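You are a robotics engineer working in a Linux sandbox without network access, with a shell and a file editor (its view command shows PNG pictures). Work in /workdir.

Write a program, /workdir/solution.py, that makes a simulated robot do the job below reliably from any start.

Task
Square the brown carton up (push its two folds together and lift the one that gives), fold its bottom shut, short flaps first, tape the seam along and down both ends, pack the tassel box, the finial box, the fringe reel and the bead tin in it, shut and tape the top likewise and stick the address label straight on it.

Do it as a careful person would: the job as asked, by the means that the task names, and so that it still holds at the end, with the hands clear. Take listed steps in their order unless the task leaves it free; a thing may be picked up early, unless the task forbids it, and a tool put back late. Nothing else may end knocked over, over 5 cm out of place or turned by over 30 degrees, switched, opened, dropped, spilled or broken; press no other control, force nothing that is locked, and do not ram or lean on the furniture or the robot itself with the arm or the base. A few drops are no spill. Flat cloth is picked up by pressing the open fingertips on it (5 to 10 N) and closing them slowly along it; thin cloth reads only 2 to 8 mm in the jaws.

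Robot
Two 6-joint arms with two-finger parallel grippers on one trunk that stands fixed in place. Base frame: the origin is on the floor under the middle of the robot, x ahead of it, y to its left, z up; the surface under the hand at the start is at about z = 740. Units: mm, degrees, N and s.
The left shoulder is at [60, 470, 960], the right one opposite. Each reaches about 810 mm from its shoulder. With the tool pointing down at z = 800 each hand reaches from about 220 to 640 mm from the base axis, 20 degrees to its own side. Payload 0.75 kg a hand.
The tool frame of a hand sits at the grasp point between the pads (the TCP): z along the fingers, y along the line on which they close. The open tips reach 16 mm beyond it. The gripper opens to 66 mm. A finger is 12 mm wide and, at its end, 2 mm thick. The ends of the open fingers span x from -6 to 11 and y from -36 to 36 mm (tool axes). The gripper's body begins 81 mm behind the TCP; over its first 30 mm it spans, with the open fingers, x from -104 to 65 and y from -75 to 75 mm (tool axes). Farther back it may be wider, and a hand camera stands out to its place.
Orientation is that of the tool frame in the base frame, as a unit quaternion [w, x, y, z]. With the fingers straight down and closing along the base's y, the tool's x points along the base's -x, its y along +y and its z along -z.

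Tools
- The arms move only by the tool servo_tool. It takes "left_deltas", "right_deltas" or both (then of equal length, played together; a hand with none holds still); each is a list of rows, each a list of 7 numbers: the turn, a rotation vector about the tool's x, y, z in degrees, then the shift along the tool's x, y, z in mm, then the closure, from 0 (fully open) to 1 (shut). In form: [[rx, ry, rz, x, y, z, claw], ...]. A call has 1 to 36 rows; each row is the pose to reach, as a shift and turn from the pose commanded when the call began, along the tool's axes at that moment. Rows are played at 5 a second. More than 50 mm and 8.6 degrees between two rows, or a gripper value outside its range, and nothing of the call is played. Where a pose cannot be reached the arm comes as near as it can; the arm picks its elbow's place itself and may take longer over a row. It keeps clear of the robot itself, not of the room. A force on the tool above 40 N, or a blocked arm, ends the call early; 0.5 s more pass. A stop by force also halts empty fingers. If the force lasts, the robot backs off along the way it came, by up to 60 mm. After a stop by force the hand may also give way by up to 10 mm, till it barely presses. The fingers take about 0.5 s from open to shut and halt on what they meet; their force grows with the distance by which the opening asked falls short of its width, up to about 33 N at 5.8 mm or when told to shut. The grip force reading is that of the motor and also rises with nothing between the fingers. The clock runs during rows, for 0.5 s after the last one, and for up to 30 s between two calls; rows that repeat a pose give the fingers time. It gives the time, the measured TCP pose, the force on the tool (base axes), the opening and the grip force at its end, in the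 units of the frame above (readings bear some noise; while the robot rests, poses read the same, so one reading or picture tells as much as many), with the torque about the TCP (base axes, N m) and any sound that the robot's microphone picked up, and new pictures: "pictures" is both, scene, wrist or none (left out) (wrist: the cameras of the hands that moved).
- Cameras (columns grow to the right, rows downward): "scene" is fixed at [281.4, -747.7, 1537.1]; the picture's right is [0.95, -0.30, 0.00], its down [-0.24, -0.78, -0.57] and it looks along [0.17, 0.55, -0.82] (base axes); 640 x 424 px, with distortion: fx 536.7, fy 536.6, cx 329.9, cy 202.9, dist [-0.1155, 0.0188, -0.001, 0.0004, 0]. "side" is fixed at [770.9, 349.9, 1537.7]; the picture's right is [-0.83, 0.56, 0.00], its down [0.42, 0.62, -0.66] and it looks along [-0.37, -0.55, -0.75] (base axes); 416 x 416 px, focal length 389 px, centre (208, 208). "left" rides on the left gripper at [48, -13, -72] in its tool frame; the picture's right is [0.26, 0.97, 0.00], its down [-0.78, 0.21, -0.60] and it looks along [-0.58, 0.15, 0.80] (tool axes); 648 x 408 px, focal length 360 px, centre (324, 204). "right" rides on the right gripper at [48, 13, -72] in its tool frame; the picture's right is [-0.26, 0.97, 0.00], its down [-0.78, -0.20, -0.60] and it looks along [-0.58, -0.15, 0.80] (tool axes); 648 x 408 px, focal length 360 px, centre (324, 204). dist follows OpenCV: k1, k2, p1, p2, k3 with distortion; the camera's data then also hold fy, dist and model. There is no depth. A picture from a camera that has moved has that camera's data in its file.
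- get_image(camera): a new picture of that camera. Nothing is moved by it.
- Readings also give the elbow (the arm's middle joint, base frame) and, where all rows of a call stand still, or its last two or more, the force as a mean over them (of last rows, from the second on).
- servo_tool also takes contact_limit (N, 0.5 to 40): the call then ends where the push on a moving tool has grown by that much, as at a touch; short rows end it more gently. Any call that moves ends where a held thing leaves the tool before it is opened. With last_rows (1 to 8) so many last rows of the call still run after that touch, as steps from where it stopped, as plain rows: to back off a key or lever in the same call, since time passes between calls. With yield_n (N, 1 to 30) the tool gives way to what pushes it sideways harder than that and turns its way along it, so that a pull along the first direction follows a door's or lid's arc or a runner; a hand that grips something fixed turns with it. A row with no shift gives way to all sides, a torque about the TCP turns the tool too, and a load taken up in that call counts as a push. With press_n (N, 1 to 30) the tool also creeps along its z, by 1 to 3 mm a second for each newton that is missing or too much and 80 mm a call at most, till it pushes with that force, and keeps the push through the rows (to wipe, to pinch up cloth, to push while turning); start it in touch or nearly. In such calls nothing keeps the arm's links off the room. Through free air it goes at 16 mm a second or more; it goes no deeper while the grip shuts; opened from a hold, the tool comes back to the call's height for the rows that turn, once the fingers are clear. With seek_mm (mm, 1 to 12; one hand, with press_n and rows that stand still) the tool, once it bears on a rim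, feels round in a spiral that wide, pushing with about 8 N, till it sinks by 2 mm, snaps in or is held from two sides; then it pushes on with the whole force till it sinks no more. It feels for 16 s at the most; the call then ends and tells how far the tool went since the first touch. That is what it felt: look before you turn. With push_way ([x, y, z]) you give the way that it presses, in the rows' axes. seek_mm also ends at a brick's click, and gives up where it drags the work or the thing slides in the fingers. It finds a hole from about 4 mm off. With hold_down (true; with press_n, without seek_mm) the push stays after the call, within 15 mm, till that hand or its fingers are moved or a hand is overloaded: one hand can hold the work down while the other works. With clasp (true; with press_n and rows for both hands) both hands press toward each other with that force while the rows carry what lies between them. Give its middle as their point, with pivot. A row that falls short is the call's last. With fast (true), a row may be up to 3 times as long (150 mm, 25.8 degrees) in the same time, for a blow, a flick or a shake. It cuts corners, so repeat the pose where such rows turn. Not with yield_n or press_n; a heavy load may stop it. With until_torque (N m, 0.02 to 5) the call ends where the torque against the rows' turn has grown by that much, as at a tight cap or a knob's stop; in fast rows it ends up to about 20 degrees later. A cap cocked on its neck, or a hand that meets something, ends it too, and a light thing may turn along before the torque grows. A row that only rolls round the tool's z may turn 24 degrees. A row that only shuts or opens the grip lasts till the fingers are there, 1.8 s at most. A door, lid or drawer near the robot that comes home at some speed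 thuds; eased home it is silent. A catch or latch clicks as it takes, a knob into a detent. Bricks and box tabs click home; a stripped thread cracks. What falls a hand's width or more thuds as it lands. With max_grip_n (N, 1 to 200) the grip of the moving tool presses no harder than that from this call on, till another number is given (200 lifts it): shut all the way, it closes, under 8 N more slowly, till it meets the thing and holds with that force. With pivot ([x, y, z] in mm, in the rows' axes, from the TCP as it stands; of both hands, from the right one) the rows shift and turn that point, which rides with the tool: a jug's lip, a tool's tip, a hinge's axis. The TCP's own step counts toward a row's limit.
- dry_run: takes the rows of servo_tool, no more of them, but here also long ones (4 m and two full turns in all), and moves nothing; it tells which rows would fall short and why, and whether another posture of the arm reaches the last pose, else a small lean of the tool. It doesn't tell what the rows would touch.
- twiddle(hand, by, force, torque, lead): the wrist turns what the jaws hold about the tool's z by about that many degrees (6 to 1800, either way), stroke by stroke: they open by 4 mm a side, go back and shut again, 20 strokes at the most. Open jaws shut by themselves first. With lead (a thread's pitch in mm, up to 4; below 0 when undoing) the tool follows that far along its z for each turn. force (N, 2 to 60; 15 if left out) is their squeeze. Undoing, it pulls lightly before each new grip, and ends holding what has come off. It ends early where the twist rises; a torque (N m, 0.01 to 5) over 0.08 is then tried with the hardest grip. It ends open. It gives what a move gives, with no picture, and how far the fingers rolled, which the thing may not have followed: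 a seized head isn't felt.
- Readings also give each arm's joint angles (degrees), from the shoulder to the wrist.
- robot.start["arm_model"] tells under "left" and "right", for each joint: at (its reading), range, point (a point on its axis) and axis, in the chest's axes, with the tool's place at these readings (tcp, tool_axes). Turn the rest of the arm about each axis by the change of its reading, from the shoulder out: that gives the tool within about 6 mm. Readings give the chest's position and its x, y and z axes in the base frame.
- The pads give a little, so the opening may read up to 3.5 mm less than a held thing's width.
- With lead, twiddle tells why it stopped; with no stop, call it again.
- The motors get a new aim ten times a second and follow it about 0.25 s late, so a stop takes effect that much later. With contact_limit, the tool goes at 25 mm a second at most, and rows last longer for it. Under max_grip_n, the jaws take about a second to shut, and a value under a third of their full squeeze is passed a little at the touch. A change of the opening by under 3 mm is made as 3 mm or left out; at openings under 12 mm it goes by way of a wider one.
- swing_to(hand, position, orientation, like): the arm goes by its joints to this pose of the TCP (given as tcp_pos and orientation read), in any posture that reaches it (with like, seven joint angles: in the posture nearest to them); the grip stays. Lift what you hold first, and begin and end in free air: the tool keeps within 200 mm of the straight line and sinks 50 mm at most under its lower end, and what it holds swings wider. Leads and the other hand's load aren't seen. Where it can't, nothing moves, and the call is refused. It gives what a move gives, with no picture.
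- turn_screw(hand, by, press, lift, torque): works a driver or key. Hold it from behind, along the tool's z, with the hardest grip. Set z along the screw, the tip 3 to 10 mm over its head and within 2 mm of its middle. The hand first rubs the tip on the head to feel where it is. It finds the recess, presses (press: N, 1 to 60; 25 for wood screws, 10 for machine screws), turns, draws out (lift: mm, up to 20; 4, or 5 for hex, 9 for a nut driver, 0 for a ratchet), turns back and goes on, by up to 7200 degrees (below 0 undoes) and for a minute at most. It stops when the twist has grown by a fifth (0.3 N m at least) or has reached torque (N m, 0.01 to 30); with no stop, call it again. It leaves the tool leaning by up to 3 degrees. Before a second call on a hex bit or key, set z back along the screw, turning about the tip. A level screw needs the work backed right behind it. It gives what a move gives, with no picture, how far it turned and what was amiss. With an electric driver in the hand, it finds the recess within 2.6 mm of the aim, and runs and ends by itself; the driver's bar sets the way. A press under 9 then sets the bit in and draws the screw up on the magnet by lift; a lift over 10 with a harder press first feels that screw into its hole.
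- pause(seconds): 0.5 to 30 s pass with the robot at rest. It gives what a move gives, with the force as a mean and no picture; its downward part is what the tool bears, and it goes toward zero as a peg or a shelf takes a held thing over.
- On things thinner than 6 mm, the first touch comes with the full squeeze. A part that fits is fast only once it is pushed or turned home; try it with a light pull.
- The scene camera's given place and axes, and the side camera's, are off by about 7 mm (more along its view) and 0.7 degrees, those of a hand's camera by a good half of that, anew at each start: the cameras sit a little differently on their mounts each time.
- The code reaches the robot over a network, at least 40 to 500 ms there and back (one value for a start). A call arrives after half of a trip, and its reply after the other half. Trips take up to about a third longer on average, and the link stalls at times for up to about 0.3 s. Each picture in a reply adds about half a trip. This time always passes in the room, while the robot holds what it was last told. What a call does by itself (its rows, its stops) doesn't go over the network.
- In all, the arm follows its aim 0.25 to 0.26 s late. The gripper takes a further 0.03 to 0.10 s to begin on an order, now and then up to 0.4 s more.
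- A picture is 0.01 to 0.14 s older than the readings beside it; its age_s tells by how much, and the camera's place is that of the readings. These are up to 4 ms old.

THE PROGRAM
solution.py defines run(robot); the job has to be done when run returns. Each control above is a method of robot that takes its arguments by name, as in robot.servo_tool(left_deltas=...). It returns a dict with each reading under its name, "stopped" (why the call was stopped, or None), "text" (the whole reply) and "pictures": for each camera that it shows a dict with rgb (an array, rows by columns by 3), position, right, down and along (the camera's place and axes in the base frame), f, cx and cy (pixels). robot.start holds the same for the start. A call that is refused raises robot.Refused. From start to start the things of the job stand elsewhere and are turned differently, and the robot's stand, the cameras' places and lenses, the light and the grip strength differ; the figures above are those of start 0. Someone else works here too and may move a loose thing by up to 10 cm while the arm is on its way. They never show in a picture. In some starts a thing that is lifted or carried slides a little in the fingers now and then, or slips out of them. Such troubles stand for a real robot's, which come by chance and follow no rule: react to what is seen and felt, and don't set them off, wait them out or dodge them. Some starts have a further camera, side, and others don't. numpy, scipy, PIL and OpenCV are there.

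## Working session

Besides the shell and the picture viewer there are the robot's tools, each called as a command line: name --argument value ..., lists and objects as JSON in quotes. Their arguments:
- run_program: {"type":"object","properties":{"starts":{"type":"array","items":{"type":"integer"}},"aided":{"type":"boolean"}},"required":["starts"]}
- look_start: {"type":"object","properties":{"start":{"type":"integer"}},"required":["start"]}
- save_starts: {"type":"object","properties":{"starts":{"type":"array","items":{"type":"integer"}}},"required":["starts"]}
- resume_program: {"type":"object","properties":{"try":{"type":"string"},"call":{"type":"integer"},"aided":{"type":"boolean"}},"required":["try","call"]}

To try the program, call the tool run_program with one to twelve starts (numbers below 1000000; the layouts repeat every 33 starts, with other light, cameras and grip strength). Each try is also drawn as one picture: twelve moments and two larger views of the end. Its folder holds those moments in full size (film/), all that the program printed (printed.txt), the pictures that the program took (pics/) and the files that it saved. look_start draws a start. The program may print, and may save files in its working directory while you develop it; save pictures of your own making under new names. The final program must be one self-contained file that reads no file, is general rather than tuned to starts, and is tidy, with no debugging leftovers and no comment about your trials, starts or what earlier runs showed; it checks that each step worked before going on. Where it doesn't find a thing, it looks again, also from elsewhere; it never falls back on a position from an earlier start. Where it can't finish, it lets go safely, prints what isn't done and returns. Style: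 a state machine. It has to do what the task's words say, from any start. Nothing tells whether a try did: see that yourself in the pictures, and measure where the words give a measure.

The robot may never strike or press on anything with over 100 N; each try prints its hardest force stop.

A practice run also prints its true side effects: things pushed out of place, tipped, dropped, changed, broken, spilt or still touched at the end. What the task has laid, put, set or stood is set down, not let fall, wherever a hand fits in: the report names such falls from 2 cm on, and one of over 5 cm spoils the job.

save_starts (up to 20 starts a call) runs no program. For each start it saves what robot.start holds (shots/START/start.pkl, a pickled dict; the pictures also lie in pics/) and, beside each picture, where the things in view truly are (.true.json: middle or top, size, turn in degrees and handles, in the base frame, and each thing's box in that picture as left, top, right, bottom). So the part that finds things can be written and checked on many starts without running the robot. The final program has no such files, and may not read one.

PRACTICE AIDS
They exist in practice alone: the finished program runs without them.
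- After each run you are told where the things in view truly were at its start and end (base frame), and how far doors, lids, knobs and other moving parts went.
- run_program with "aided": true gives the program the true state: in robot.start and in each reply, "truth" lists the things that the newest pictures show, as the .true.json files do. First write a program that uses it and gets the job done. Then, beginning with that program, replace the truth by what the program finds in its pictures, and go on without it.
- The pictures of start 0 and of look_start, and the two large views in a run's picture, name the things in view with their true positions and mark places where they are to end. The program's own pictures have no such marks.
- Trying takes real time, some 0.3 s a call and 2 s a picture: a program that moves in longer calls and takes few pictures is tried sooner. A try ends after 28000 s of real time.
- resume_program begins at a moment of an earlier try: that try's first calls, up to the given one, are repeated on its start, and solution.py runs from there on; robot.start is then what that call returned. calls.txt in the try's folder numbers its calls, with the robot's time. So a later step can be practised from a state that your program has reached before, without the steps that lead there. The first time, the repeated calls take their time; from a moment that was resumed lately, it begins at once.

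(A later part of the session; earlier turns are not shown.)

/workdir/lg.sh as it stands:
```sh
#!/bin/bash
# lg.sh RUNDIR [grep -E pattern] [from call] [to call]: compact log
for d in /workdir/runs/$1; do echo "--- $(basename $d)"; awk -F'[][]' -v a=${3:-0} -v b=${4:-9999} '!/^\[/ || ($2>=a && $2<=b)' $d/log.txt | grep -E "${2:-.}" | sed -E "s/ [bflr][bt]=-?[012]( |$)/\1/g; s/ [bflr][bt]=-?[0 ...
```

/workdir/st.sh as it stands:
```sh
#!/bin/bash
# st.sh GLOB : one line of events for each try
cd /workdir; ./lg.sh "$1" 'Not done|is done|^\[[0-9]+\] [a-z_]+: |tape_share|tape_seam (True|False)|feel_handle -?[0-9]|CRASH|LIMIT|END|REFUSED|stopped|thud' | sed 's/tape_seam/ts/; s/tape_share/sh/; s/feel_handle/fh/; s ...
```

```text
truly, at the start (base frame, mm): brown carton middle [428.0, -124.0, 742.0], turned -53.0 degrees; tassel box middle [323.0, 69.0, 755.0], turned -7.0 degrees; brown carton inside top [392.0, -151.0, 828.0], turned -53.0 degrees; finial box middle [342.0, 225.0, 757.0], turned -44.0 degrees; fringe reel middle [454.0, 134.0, 759.0], turned 110.0 degrees; bead tin middle [508.0, 231.0, 757.0], turned 77.0 degrees; address label middle [566.0, 109.0, 815.0], turned -112.0 degrees; brown carton left bottom flap middle [335.0, -150.0, 749.0], turned to 0.0 degrees (shut 90.0, open 0.0); brown carton front bottom flap middle [352.0, -180.0, 742.0], turned to 0.0 degrees (shut 90.0, open 0.0); brown carton left wall middle [407.0, -96.0, 749.0], turned to 2.0 degrees (shut 90.0, open 0.0); brown carton left top flap middle [479.0, -42.0, 749.0], turned to 0.0 degrees (shut 90.0, open 0.0); label feeder middle [590.0, 100.0, 777.0], turned -112.0 degrees; brown carton front top flap middle [503.0, -68.0, 742.0], turned to 0.0 degrees (shut 90.0, open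 0.0); brown carton back bottom flap middle [454.0, -316.0, 752.0], turned to 0.0 degrees (shut 90.0, open 0.0); brown carton back wall middle [529.0, -260.0, 752.0], turned to 178.0 degrees (shut 90.0, open 0.0); brown carton right bottom flap middle [478.0, -342.0, 745.0], turned to -0.0 degrees (shut 90.0, open 0.0)
truly, at the end (base frame, mm): brown carton middle [446.0, -95.0, 792.0], turned -48.0 degrees; tassel box middle [410.0, -127.0, 762.0], turned -51.0 degrees; brown carton inside top [382.0, -154.0, 748.0], turned -48.0 degrees; finial box middle [353.0, -177.0, 763.0], turned -47.0 degrees; fringe reel middle [416.0, -122.0, 796.0], turned 90.0 degrees; bead tin middle [349.0, -173.0, 797.0], turned 57.0 degrees; address label middle [401.0, -116.0, 845.0], turned -138.0 degrees; brown carton right top flap middle [434.0, -209.0, 839.0], turned to 90.0 degrees (shut 90.0, open 0.0); brown carton back top flap middle [346.0, -179.0, 843.0], turned to 90.3 degrees (shut 90.0, open 0.0); red tape gun middle [505.0, -500.0, 769.0], turned 9.0 degrees; brown carton right wall middle [462.0, -242.0, 792.0], turned to 91.8 degrees (shut 90.0, open 0.0); brown carton back wall middle [314.0, -208.0, 792.0], turned to 88.2 degrees (shut 90.0, open 0.0); brown carton front top flap middle [414.0, -124.0, 843.0], turned to 90.3 degrees (shut 90.0, open 0.0); brown carton left top flap middle [326.0, -95.0, 837.0], turned to 92.3 degrees (shut 90.0, open 0.0); brown carton back bottom flap middle [346.0, -179.0, 742.0], turned to 90.0 degrees (shut 90.0, open 0.0)
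truly, parts that move: brown carton left bottom flap turns from 90 (shut) to 0 (open) degrees: 0 at the start, 0 to 167.9 on the way, 89.7 at the end; brown carton front bottom flap turns from 90 (shut) to 0 (open) degrees: 0 at the start, 0 to 90.3 on the way, 90 at the end; brown carton left wall turns from 90 (shut) to 0 (open) degrees: 2 at the start, 2 to 135 on the way, 91.8 at the end; brown carton left top flap turns from 90 (shut) to 0 (open) degrees: 0 at the start, 0 to 168 on the way, 92.3 at the end; brown carton front top flap turns from 90 (shut) to 0 (open) degrees: 0 at the start, 0 to 90.3 on the way, 90.3 at the end; brown carton back bottom flap turns from 90 (shut) to 0 (open) degrees: 0 at the start, 0 to 90.3 on the way, 90 at the end; brown carton back wall turns from 90 (shut) to 0 (open) degrees: 178 at the start, 45 to 178 on the way, 88.2 at the end; brown carton right bottom flap turns from 90 (shut) to 0 (open) degrees: -0 at the start, -0 to 159.7 on the way, 89.7 at the end

start 91: the program ran to its end; ended at 863 s after 364 calls; force stops 0; side effects: none; picture: runs/082_start91/film.png
truly, at the start (base frame, mm): brown carton middle [499.0, -219.0, 742.0], turned -82.0 degrees; tassel box middle [427.0, -44.0, 755.0], turned 4.0 degrees; brown carton inside top [455.0, -225.0, 828.0], turned -82.0 degrees; finial box middle [363.0, 68.0, 757.0], turned -5.0 degrees; fringe reel middle [467.0, 58.0, 759.0], turned -42.0 degrees; bead tin middle [448.0, 163.0, 757.0], turned 58.0 degrees; address label middle [568.0, 107.0, 815.0], turned -94.0 degrees; brown carton left bottom flap middle [405.0, -196.0, 749.0], turned to 0.0 degrees (shut 90.0, open 0.0); brown carton front bottom flap middle [406.0, -231.0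, 742.0], turned to 0.0 degrees (shut 90.0, open 0.0); brown carton left wall middle [495.0, -184.0, 749.0], turned to 2.0 degrees (shut 90.0, open 0.0); brown carton back bottom flap middle [429.0, -400.0, 752.0], turned to 0.0 degrees (shut 90.0, open 0.0); brown carton back wall middle [522.0, -387.0, 752.0], turned to 178.0 degrees (shut 90.0, open 0.0); brown carton left top flap middle [584.0, -172.0, 749.0], turned to 0.0 degrees (shut 90.0, open 0.0); brown carton front top flap middle [592.0, -206.0, 742.0], turned to 0.0 degrees (shut 90.0, open 0.0); brown carton right bottom flap middle [437.0, -434.0, 745.0], turned to -0.0 degrees (shut 90.0, open 0.0); brown carton right wall middle [526.0, -422.0, 745.0], turned to 2.0 degrees (shut 90.0, open 0.0)
truly, at the end (base frame, mm): brown carton middle [445.0, -96.0, 792.0], turned -45.0 degrees; tassel box middle [405.0, -130.0, 762.0], turned 136.0 degrees; brown carton inside top [384.0, -158.0, 748.0], turned -45.0 degrees; finial box middle [356.0, -185.0, 763.0], turned -44.0 degrees; fringe reel middle [416.0, -122.0, 796.0], turned -62.0 degrees; bead tin middle [354.0, -180.0, 797.0], turned 59.0 degrees; address label middle [403.0, -118.0, 845.0], turned -134.0 degrees; brown carton right top flap middle [440.0, -211.0, 839.0], turned to 90.0 degrees (shut 90.0, open 0.0); brown carton back top flap middle [350.0, -186.0, 843.0], turned to 90.2 degrees (shut 90.0, open 0.0); brown carton back wall middle [320.0, -217.0, 792.0], turned to 88.5 degrees (shut 90.0, open 0.0); brown carton right wall middle [469.0, -242.0, 792.0], turned to 91.5 degrees (shut 90.0, open 0.0); brown carton front top flap middle [415.0, -127.0, 843.0], turned to 90.3 degrees (shut 90.0, open 0.0); brown carton left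 top flap middle [326.0, -102.0, 838.0], turned to 91.3 degrees (shut 90.0, open 0.0); brown carton back bottom flap middle [350.0, -186.0, 742.0], turned to 90.0 degrees (shut 90.0, open 0.0)
truly, parts that move: brown carton left bottom flap turns from 90 (shut) to 0 (open) degrees: 0 at the start, 0 to 167.5 on the way, 89.7 at the end; brown carton front bottom flap turns from 90 (shut) to 0 (open) degrees: 0 at the start, 0 to 90.3 on the way, 90 at the end; brown carton left wall turns from 90 (shut) to 0 (open) degrees: 2 at the start, 2 to 135 on the way, 91.5 at the end; brown carton back bottom flap turns from 90 (shut) to 0 (open) degrees: 0 at the start, 0 to 90.3 on the way, 90 at the end; brown carton back wall turns from 90 (shut) to 0 (open) degrees: 178 at the start, 45 to 178 on the way, 88.5 at the end; brown carton left top flap turns from 90 (shut) to 0 (open) degrees: 0 at the start, 0 to 167.7 on the way, 91.3 at the end; brown carton front top flap turns from 90 (shut) to 0 (open) degrees: 0 at the start, 0 to 90.3 on the way, 90.3 at the end; brown carton right bottom flap turns from 90 (shut) to 0 (open) degrees: -0 at the start, -0 to 159.1 on the way, 89.7 at the end

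start 92: the program ran to its end; ended at 763 s after 323 calls; force stops 0; side effects: none; picture: runs/082_start92/film.png
truly, at the start (base frame, mm): brown carton middle [427.0, -145.0, 742.0], turned -72.0 degrees; tassel box middle [332.0, 132.0, 755.0], turned 83.0 degrees; brown carton inside top [385.0, -159.0, 828.0], turned -72.0 degrees; finial box middle [415.0, 180.0, 757.0], turned -78.0 degrees; fringe reel middle [423.0, 72.0, 759.0], turned -78.0 degrees; bead tin middle [374.0, 295.0, 757.0], turned -62.0 degrees; address label middle [576.0, 162.0, 815.0], turned -78.0 degrees; brown carton left bottom flap middle [331.0, -139.0, 749.0], turned to 0.0 degrees (shut 90.0, open 0.0); brown carton front bottom flap middle [338.0, -174.0, 742.0], turned to 0.0 degrees (shut 90.0, open 0.0); brown carton left wall middle [416.0, -112.0, 749.0], turned to 2.0 degrees (shut 90.0, open 0.0); brown carton back bottom flap middle [390.0, -336.0, 752.0], turned to 0.0 degrees (shut 90.0, open 0.0); brown carton left top flap middle [502.0, -84.0, 749.0], turned to 0.0 degrees (shut 90.0, open 0.0); brown carton front top flap middle [516.0, -117.0, 742.0], turned to 0.0 degrees (shut 90.0, open 0.0); brown carton back wall middle [479.0, -307.0, 752.0], turned to 178.0 degrees (shut 90.0, open 0.0); brown carton right bottom flap middle [404.0, -368.0, 745.0], turned to -0.0 degrees (shut 90.0, open 0.0); brown carton back top flap middle [568.0, -278.0, 752.0], turned to 0.0 degrees (shut 90.0, open 0.0)
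truly, at the end (base frame, mm): brown carton middle [457.0, -92.0, 792.0], turned -40.0 degrees; tassel box middle [432.0, -122.0, 762.0], turned 138.0 degrees; brown carton inside top [402.0, -158.0, 748.0], turned -40.0 degrees; finial box middle [374.0, -188.0, 764.0], turned -42.0 degrees; fringe reel middle [432.0, -122.0, 796.0], turned -80.0 degrees; bead tin middle [378.0, -187.0, 799.0], turned -106.0 degrees; address label middle [417.0, -121.0, 845.0], turned -130.0 degrees; brown carton right top flap middle [461.0, -207.0, 839.0], turned to 90.0 degrees (shut 90.0, open 0.0); brown carton back top flap middle [371.0, -189.0, 843.0], turned to 90.3 degrees (shut 90.0, open 0.0); brown carton back wall middle [343.0, -222.0, 792.0], turned to 88.8 degrees (shut 90.0, open 0.0); brown carton right wall middle [493.0, -235.0, 792.0], turned to 91.2 degrees (shut 90.0, open 0.0); red tape gun middle [581.0, -533.0, 769.0], turned 15.0 degrees; label feeder middle [601.0, 167.0, 777.0], turned -78.0 degrees; brown carton front top flap middle [430.0, -125.0, 843.0], turned to 90.3 degrees (shut 90.0, open 0.0); brown carton left top flap middle [339.0, -107.0, 838.0], turned to 91.1 degrees (shut 90.0, open 0.0); brown carton back bottom flap middle [371.0, -189.0, 742.0], turned to 90.0 degrees (shut 90.0, open 0.0)
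truly, parts that move: brown carton left bottom flap turns from 90 (shut) to 0 (open) degrees: 0 at the start, 0 to 167.6 on the way, 89.7 at the end; brown carton front bottom flap turns from 90 (shut) to 0 (open) degrees: 0 at the start, 0 to 90.3 on the way, 90 at the end; brown carton left wall turns from 90 (shut) to 0 (open) degrees: 2 at the start, 2 to 135 on the way, 91.2 at the end; brown carton back bottom flap turns from 90 (shut) to 0 (open) degrees: 0 at the start, 0 to 90.3 on the way, 90 at the end; brown carton left top flap turns from 90 (shut) to 0 (open) degrees: 0 at the start, 0 to 167.4 on the way, 91.1 at the end; brown carton front top flap turns from 90 (shut) to 0 (open) degrees: 0 at the start, 0 to 90.3 on the way, 90.3 at the end; brown carton back wall turns from 90 (shut) to 0 (open) degrees: 178 at the start, 45 to 178 on the way, 88.8 at the end; brown carton right bottom flap turns from 90 (shut) to 0 (open) degrees: -0 at the start, -0 to 159.3 on the way, 89.7 at the end

start 93: the program ran to its end; ended at 851 s after 343 calls; force stops 0; side effects: none; picture: runs/082_start93/film.png
truly, at the start (base frame, mm): brown carton middle [485.0, -65.0, 742.0], turned -90.0 degrees; tassel box middle [370.0, 140.0, 755.0], turned -2.0 degrees; brown carton inside top [440.0, -65.0, 828.0], turned -90.0 degrees; finial box middle [375.0, 242.0, 757.0], turned 161.0 degrees; fringe reel middle [391.0, 317.0, 759.0], turned 93.0 degrees; bead tin middle [496.0, 156.0, 757.0], turned -42.0 degrees; address label middle [590.0, 180.0, 815.0], turned -90.0 degrees; brown carton front bottom flap middle [391.0, -65.0, 742.0], turned to 0.0 degrees (shut 90.0, open 0.0); brown carton left bottom flap middle [395.0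, -30.0, 749.0], turned to 0.0 degrees (shut 90.0, open 0.0); brown carton back bottom flap middle [391.0, -235.0, 752.0], turned to 0.0 degrees (shut 90.0, open 0.0); brown carton left wall middle [485.0, -30.0, 749.0], turned to 2.0 degrees (shut 90.0, open 0.0); brown carton right bottom flap middle [395.0, -270.0, 745.0], turned to -0.0 degrees (shut 90.0, open 0.0); brown carton back wall middle [485.0, -235.0, 752.0], turned to 178.0 degrees (shut 90.0, open 0.0); brown carton right wall middle [485.0, -270.0, 745.0], turned to 2.0 degrees (shut 90.0, open 0.0); brown carton left top flap middle [575.0, -30.0, 749.0], turned to 0.0 degrees (shut 90.0, open 0.0); brown carton front top flap middle [579.0, -65.0, 742.0], turned to 0.0 degrees (shut 90.0, open 0.0)
truly, at the end (base frame, mm): brown carton middle [461.0, -89.0, 792.0], turned -38.0 degrees; tassel box middle [432.0, -129.0, 762.0], turned -38.0 degrees; brown carton inside top [408.0, -158.0, 748.0], turned -38.0 degrees; finial box middle [384.0, -187.0, 764.0], turned 141.0 degrees; fringe reel middle [436.0, -120.0, 796.0], turned 38.0 degrees; bead tin middle [386.0, -184.0, 799.0], turned -66.0 degrees; address label middle [420.0, -120.0, 845.0], turned -128.0 degrees; brown carton back top flap middle [379.0, -190.0, 843.0], turned to 90.3 degrees (shut 90.0, open 0.0); red tape gun middle [510.0, -486.0, 769.0], turned 5.0 degrees; brown carton right top flap middle [469.0, -204.0, 839.0], turned to 90.4 degrees (shut 90.0, open 0.0); brown carton back wall middle [352.0, -224.0, 792.0], turned to 88.9 degrees (shut 90.0, open 0.0); brown carton right wall middle [503.0, -231.0, 792.0], turned to 91.1 degrees (shut 90.0, open 0.0); label feeder middle [616.0, 180.0, 777.0], turned -90.0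 degrees; brown carton front top flap middle [435.0, -123.0, 843.0], turned to 90.3 degrees (shut 90.0, open 0.0); brown carton left top flap middle [344.0, -109.0, 838.0], turned to 91.8 degrees (shut 90.0, open 0.0); brown carton back bottom flap middle [379.0, -190.0, 742.0], turned to 90.0 degrees (shut 90.0, open 0.0)
truly, parts that move: brown carton front bottom flap turns from 90 (shut) to 0 (open) degrees: 0 at the start, 0 to 90.3 on the way, 90 at the end; brown carton left bottom flap turns from 90 (shut) to 0 (open) degrees: 0 at the start, 0 to 167.6 on the way, 89.7 at the end; brown carton back bottom flap turns from 90 (shut) to 0 (open) degrees: 0 at the start, 0 to 90.3 on the way, 90 at the end; brown carton left wall turns from 90 (shut) to 0 (open) degrees: 2 at the start, 2 to 135 on the way, 91.1 at the end; brown carton right bottom flap turns from 90 (shut) to 0 (open) degrees: -0 at the start, -0 to 159.3 on the way, 89.7 at the end; brown carton back wall turns from 90 (shut) to 0 (open) degrees: 178 at the start, 45 to 178 on the way, 88.9 at the end; brown carton right wall turns from 90 (shut) to 0 (open) degrees: 2 at the start, 2 to 135 on the way, 91.1 at the end; brown carton left top flap turns from 90 (shut) to 0 (open) degrees: 0 at the start, 0 to 167.8 on the way, 91.8 at the end

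start 94: the program ran to its end; ended at 856 s after 347 calls; force stops 0; side effects: none; picture: runs/082_start94/film.png
truly, at the start (base frame, mm): tassel box middle [431.0, 427.0, 755.0], turned -74.0 degrees; brown carton inside top [359.0, -56.0, 828.0], turned -101.0 degrees; finial box middle [323.0, 230.0, 757.0], turned 92.0 degrees; fringe reel middle [439.0, 157.0, 759.0], turned -64.0 degrees; bead tin middle [446.0, 307.0, 757.0], turned -159.0 degrees; address label middle [555.0, 230.0, 815.0], turned -110.0 degrees; label feeder middle [579.0, 222.0, 777.0], turned -110.0 degrees; brown carton left bottom flap middle [322.0, -12.0, 749.0], turned to 0.0 degrees (shut 90.0, open 0.0); brown carton front bottom flap middle [311.0, -46.0, 742.0], turned to 0.0 degrees (shut 90.0, open 0.0); brown carton left wall middle [410.0, -30.0, 749.0], turned to 2.0 degrees (shut 90.0, open 0.0); brown carton back bottom flap middle [277.0, -212.0, 752.0], turned to 0.0 degrees (shut 90.0, open 0.0); brown carton back wall middle [369.0, -231.0, 752.0], turned to 178.0 degrees (shut 90.0, open 0.0); brown carton right bottom flap middle [274.0, -247.0, 745.0], turned to -0.0 degrees (shut 90.0, open 0.0); brown carton left top flap middle [498.0, -48.0, 749.0], turned to 0.0 degrees (shut 90.0, open 0.0); brown carton front top flap middle [495.0, -83.0, 742.0], turned to 0.0 degrees (shut 90.0, open 0.0); brown carton right wall middle [362.0, -266.0, 745.0], turned to 2.0 degrees (shut 90.0, open 0.0)
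truly, at the end (base frame, mm): brown carton middle [452.0, -75.0, 792.0], turned -42.0 degrees; tassel box middle [422.0, -110.0, 762.0], turned -43.0 degrees; brown carton inside top [394.0, -140.0, 748.0], turned -42.0 degrees; finial box middle [369.0, -166.0, 763.0], turned 138.0 degrees; fringe reel middle [421.0, -104.0, 796.0], turned -146.0 degrees; bead tin middle [361.0, -160.0, 797.0], turned -156.0 degrees; address label middle [413.0, -99.0, 845.0], turned -132.0 degrees; red tape gun middle [420.0, -459.0, 769.0], turned 4.0 degrees; brown carton right top flap middle [452.0, -190.0, 839.0], turned to 90.0 degrees (shut 90.0, open 0.0); brown carton back top flap middle [362.0, -170.0, 843.0], turned to 90.3 degrees (shut 90.0, open 0.0); label feeder middle [579.0, 222.0, 777.0], turned -110.0 degrees; brown carton back wall middle [333.0, -202.0, 792.0], turned to 88.5 degrees (shut 90.0, open 0.0); brown carton right wall middle [483.0, -220.0, 792.0], turned to 91.5 degrees (shut 90.0, open 0.0); brown carton front top flap middle [423.0, -108.0, 843.0], turned to 90.3 degrees (shut 90.0, open 0.0); brown carton left top flap middle [333.0, -87.0, 838.0], turned to 91.5 degrees (shut 90.0, open 0.0); brown carton back bottom flap middle [362.0, -170.0, 742.0], turned to 90.0 degrees (shut 90.0, open 0.0)
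truly, parts that move: brown carton left bottom flap turns from 90 (shut) to 0 (open) degrees: 0 at the start, 0 to 167.8 on the way, 89.7 at the end; brown carton front bottom flap turns from 90 (shut) to 0 (open) degrees: 0 at the start, 0 to 90.3 on the way, 90 at the end; brown carton left wall turns from 90 (shut) to 0 (open) degrees: 2 at the start, 2 to 135 on the way, 91.5 at the end; brown carton back bottom flap turns from 90 (shut) to 0 (open) degrees: 0 at the start, 0 to 90.3 on the way, 90 at the end; brown carton back wall turns from 90 (shut) to 0 (open) degrees: 178 at the start, 45 to 178 on the way, 88.5 at the end; brown carton right bottom flap turns from 90 (shut) to 0 (open) degrees: -0 at the start, -0 to 159.4 on the way, 89.7 at the end; brown carton left top flap turns from 90 (shut) to 0 (open) degrees: 0 at the start, 0 to 167.3 on the way, 91.5 at the end; brown carton front top flap turns from 90 (shut) to 0 (open) degrees: 0 at the start, 0 to 90.3 on the way, 90.3 at the end

start 96: the program ran to its end; ended at 817 s after 350 calls; force stops 0; side effects: none; picture: runs/082_start96/film.png
truly, at the start (base frame, mm): tassel box middle [316.0, 107.0, 755.0], turned 5.0 degrees; brown carton inside top [462.0, -38.0, 828.0], turned -97.0 degrees; finial box middle [303.0, 250.0, 757.0], turned 81.0 degrees; fringe reel middle [420.0, 164.0, 759.0], turned -91.0 degrees; bead tin middle [430.0, 266.0, 757.0], turned 96.0 degrees; address label middle [525.0, 174.0, 815.0], turned -89.0 degrees; label feeder middle [551.0, 174.0, 777.0], turned -89.0 degrees; brown carton left bottom flap middle [422.0, 2.0, 749.0], turned to 0.0 degrees (shut 90.0, open 0.0); brown carton front bottom flap middle [414.0, -32.0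, 742.0], turned to 0.0 degrees (shut 90.0, open 0.0); brown carton back bottom flap middle [392.0, -200.0, 752.0], turned to 0.0 degrees (shut 90.0, open 0.0); brown carton right bottom flap middle [392.0, -236.0, 745.0], turned to -0.0 degrees (shut 90.0, open 0.0); brown carton left wall middle [511.0, -9.0, 749.0], turned to 2.0 degrees (shut 90.0, open 0.0); brown carton back wall middle [485.0, -212.0, 752.0], turned to 178.0 degrees (shut 90.0, open 0.0); brown carton right wall middle [481.0, -247.0, 745.0], turned to 2.0 degrees (shut 90.0, open 0.0); brown carton left top flap middle [600.0, -20.0, 749.0], turned to 0.0 degrees (shut 90.0, open 0.0); brown carton front top flap middle [600.0, -55.0, 742.0], turned to 0.0 degrees (shut 90.0, open 0.0)
truly, at the end (base frame, mm): brown carton middle [450.0, -101.0, 792.0], turned -48.0 degrees; tassel box middle [413.0, -132.0, 762.0], turned -48.0 degrees; brown carton inside top [385.0, -159.0, 748.0], turned -48.0 degrees; fringe reel middle [420.0, -126.0, 796.0], turned -92.0 degrees; bead tin middle [357.0, -183.0, 797.0], turned 93.0 degrees; address label middle [408.0, -120.0, 845.0], turned -138.0 degrees; red tape gun middle [443.0, -532.0, 769.0], turned -16.0 degrees; brown carton right top flap middle [437.0, -216.0, 839.0], turned to 90.0 degrees (shut 90.0, open 0.0); brown carton back top flap middle [350.0, -185.0, 843.0], turned to 90.3 degrees (shut 90.0, open 0.0); label feeder middle [551.0, 174.0, 777.0], turned -89.0 degrees; brown carton right wall middle [465.0, -249.0, 792.0], turned to 91.4 degrees (shut 90.0, open 0.0); brown carton back wall middle [318.0, -214.0, 792.0], turned to 88.6 degrees (shut 90.0, open 0.0); brown carton front top flap middle [418.0, -130.0, 843.0],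 turned to 90.3 degrees (shut 90.0, open 0.0); brown carton left top flap middle [330.0, -100.0, 838.0], turned to 91.1 degrees (shut 90.0, open 0.0)
truly, parts that move: brown carton left bottom flap turns from 90 (shut) to 0 (open) degrees: 0 at the start, 0 to 167.4 on the way, 89.7 at the end; brown carton front bottom flap turns from 90 (shut) to 0 (open) degrees: 0 at the start, 0 to 90.3 on the way, 90 at the end; brown carton back bottom flap turns from 90 (shut) to 0 (open) degrees: 0 at the start, 0 to 90.3 on the way, 90 at the end; brown carton right bottom flap turns from 90 (shut) to 0 (open) degrees: -0 at the start, -0 to 159.1 on the way, 89.7 at the end; brown carton left wall turns from 90 (shut) to 0 (open) degrees: 2 at the start, 2 to 135 on the way, 91.4 at the end; brown carton back wall turns from 90 (shut) to 0 (open) degrees: 178 at the start, 45 to 178 on the way, 88.6 at the end; brown carton right wall turns from 90 (shut) to 0 (open) degrees: 2 at the start, 2 to 135 on the way, 91.4 at the end; brown carton left top flap turns from 90 (shut) to 0 (open) degrees: 0 at the start, 0 to 167.4 on the way, 91.1 at the end
```

```bash
cd /workdir; ./st.sh '082_*'; cat runs/082_start85/log.txt | cut -c1-250; cat src/38_survey.py src/39_scene.py
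```

```text
082_start80;149 fh -1.47;169 ts True;182 sh 1.0;198 sh 1.0;198 sh 0.24;300 fh -1.58;320 ts True;332 sh 1.0;356 The job is done.;362 END t=855;
082_start84;138 fh -0.86;158 ts True;171 sh 1.0;187 sh 1.0;187 sh 0.13;288 fh -0.57;308 ts True;320 sh 1.0;340 The job is done.;346 END t=806;
082_start85;23 survey: the pictures do not agree on a flat carton;51 survey: the pictures do not agree on a flat carton;56 Not done: the job from the step survey at the cartons bottom on cannot make out the things on the table.;63 END t=102;
082_start86;130 fh -2.12;150 ts True;163 sh 1.0;179 sh 1.0;179 sh 0.13;281 fh -1.84;301 ts True;313 sh 1.0;333 The job is done.;339 END t=818;
082_start87;123 fh -3.66;143 ts True;156 sh 1.0;172 sh 1.0;172 sh 0.10;275 fh -3.54;295 ts True;307 sh 1.0;327 The job is done.;333 END t=798;
082_start88;149 fh -3.64;169 ts True;182 sh 1.0;198 sh 1.0;198 sh 0.24;303 fh -3.40;323 ts True;336 sh 1.0;368 The job is done.;374 END t=889;
082_start90;137 fh -4.03;157 ts True;170 sh 1.0;186 sh 1.0;186 sh 0.17;288 fh -4.35;292 ! take_gun stopped in row 5 right hand: the held thing left the tool; ;292 tape: the right hand has lost what it held;311 fh -3.45;359 fh -3.79;379 ts True;391 sh 1.0;415 The job is done.;421 END t=1076;
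082_start91;149 fh -3.19;169 ts True;182 sh 1.0;198 sh 1.0;198 sh 0.03;302 fh -2.88;322 ts True;334 sh 1.0;358 The job is done.;364 END t=863;
082_start92;117 fh -1.90;137 ts True;150 sh 1.0;166 sh 1.0;166 sh 0.13;265 fh -1.76;285 ts True;297 sh 1.0;317 The job is done.;323 END t=763;
082_start93;129 fh -2.38;149 ts True;162 sh 1.0;178 sh 1.0;178 sh 0.20;281 fh -2.25;301 ts True;313 sh 1.0;337 The job is done.;343 END t=851;
082_start94;128 fh -1.85;148 ts True;161 sh 1.0;177 sh 1.0;177 sh 0.24;285 fh -1.75;305 ts True;317 sh 1.0;341 The job is done.;347 END t=856;
082_start96;134 fh -2.66;154 ts True;166 sh 1.0;182 sh 1.0;182 sh 0.06;292 fh -3.18;312 ts True;324 sh 1.0;344 The job is done.;350 END t=817;
[0] == survey bottom t=0
[23] survey: the pictures do not agree on a flat carton
[28] == survey bottom t=45
[51] survey: the pictures do not agree on a flat carton
[56] == survey bottom t=91
[56] Not done: the job from the step 'survey' at the carton's bottom on (cannot make out the things on the table).
[63] END t=102 ? None
# ---------------------------------------------------------------- looking round

SURVEY = (  # for the left and the right camera: its place, the spot on the table that it looks at, its roll
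    (((280, 230, 1300), (390, 0), 120), ((450, -510, 1300), (430, -400), -120)),
    (((280, 240, 1260), (370, 180), 90), ((330, -250, 1300), (510, -170), -120)),
    (((400, 20, 1010), (490, -110), 90), ((500, -380, 1180), (390, -110), -120)),
    (((490, 160, 1020), (410, -10), 120), ((390, -370, 1040), (490, -310), -150)),
    (((250, 320, 1000), (470, -100), -150), ((490, -200, 1010), (440, -120), 30)),
    (((350, 50, 1050), (450, 90), -120), ((270, -620, 1010), (400, -180), -120)),
    (((440, 340, 990), (450, -120), 150), ((250, -140, 990), (450, -230), 60)))
LOOKOUTS = {"left": ((330, 290), (540, 230), (340, 60), (540, 20), (400, -130)),
            "right": ((540, -640), (420, -520), (520, -330), (400, -130))}  # spots that are searched from above


def snap(robot, arm):
    other = robot.other(arm)
    return Shot(arm, robot.link.get_image(camera=arm.name)["pictures"][arm.name], other.balls(other.read))


def look_from(robot, **poses):
    robot.travel(**{name: [Way(pose, OPENING)] for name, pose in poses.items()})
    return [snap(robot, robot.arms[name]) for name in poses]


def stand_by(robot, arm):
    """Takes a hand out of the other one's way, unless it is high up on its own side."""
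    _, y, z = arm.aimed.p
    if -arm.side * y < 280 or z < 950:
        robot.travel(**{arm.name: [Way(tip_at((340, -380 * arm.side, 1000), aim(20 * arm.side, 15)), OPENING)]})


def look_round(robot):
    """Pictures from many postures, taken well over whatever stands on the table."""
    robot.things["unseen"] = Solid(Pose(TABLE * UP), block((500, 0, 40), (800, 1800, 90)))
    shots = []
    for pair in SURVEY:
        shots += look_from(robot, **{name: view(robot.arms[name], eye, (*target, TABLE), roll)
                                     for name, (eye, target, roll) in zip(HANDS, pair)})
    del robot.things["unseen"]
    return shots


def best_view(robot, arm, eye, target):
    """Of the hand's poses with the camera at the eye, the one that suits the arm."""
    def worth(pose):
        q = arm.best_track([pose])[0]
        return min(arm.room(q), q[4] - 10, robot.clearance(arm, q) / 2, 20) - np.abs(q - arm.goal).max() / 30

    return max((view(arm, eye, target, roll) for roll in range(-180, 180, 30)), key=worth)


def overview(robot, arm, spot, height=480):
    """The hand's pose for a look down on a spot (x, y) of the table."""
    target = vec(*spot[:2], TABLE)
    back = (arm.shoulder - target) * (1, 1, 0)
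    return best_view(robot, arm, target + unit(back) * max(np.linalg.norm(back) - 430, 60) + height * UP, target)


def carton_view(robot, arm, middle, ahead=-40, aside=360, up=340):
    """The hand's pose for a look at the carton from its own side."""
    return best_view(robot, arm, middle + (ahead, -aside * arm.side, up), middle)


def calibrate(shots, arms):
    """Finds the errors of the arms' readings: those with which all pictures agree on where the things lie."""
    spotted = {name: spot(shots[:4], LOOKS[name], count=1)[0]
               for name in ("carton", "label", "tassel box", "fringe reel")}
    things = [thing for name, (score, thing) in spotted.items() if name == "carton" or score > 0.45]
    fit(shots[:4], things, (48, 32), arms)
    for count in range(4, len(shots) + 1, 2):
        fit(shots[:count], things, (24, 12), arms)
    if agreement(fit(shots, things[:1], (6,), arms, things))[1] < 0.6:
        raise Trouble("the pictures do not agree on a flat carton")
    seen = {"carton": things[0]}
    for name in [name for name in LOOKS if name not in seen]:
        thing = locate([shot for shot in shots if shot.camera().R[2, 2] < -0.75], [LOOKS[name]], list(seen.values()))
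        if thing:
            seen[name] = thing
    fit(shots, list(seen.values()), (6, 4, 4), arms)
    return seen
class Scene:
    """The things as they were last seen; the robot keeps clear of them."""

    def __init__(self, robot):
        self.robot, self.things = robot, {}

    def __getitem__(self, name):
        return self.things[name]

    def note(self, name, thing):
        self.things[name] = thing
        self.robot.things[name] = Solid(thing.place, *map(thing.place.inverse(), thing.parts()))

    def forget(self, name):
        self.things.pop(name, None)
        self.robot.things.pop(name, None)

    def others(self, name):
        return [thing for other, thing in self.things.items() if other != name]

    def see(self, name, shots, looks=None):
        """Seeks a thing in these pictures, first where it should be; tells whether it is there."""
        expected = self[name].values[:3] if name in self.things else None
        thing = locate(shots, looks or [LOOKS[name]], self.others(name), expected)
        if thing:
            self.note(name, thing)
        return thing is not None

    def search(self, name, looks=None):
        """Looks down on where a thing was last seen, then on one spot after another; gives the pictures."""
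        hands = HANDS[::-1] if name == "tape gun" else HANDS
        spots = [(hand, spot) for hand in hands for spot in LOOKOUTS[hand]]
        if name in self.things:
            spots.insert(0, (hands[0], self[name].values[:2]))
        for hand, spot in spots:
            arm = self.robot.arms[hand]
            if not arm.busy:
                shots = look_from(self.robot, **{hand: overview(self.robot, arm, spot)})
                if self.see(name, shots, looks):
                    return shots
        raise Trouble(f"the {name} is nowhere to be seen")

    def confirm(self, names):
        """Looks whether these things still lie where they were seen, and seeks those that do not."""
        robot, shots = self.robot, []
        for name in names:
            if name in self.things and not any(shot.shows(self[name].place.p) for shot in shots):
                stand_by(robot, robot.right)
                shots += look_from(robot, left=overview(robot, robot.left, self[name].place.p))
            if not (shots and self.see(name, shots)):
                self.search(name)

    def approach(self, name, go_near):
        """Gives a thing's place once a last look shows it where `go_near`, which gives the hand it used, has gone.

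        If that look cannot make it out, two looks from afar will do.
        """
        if name not in self.things:
            self.search(name)
        looks = 0
        for _ in range(6):
            before = self[name].place
            sure = self.see(name, [snap(self.robot, go_near(before))]) or looks > 1
            if not sure:
                self.search(name)
            still = before.apart(self[name].place)[0] < 10 and abs(wrap(before.yaw - self[name].place.yaw, 180)) < 10
            if sure and still:
                return self[name].place
            looks = (looks + 1) * still
        raise Trouble(f"the {name} does not keep still")
```

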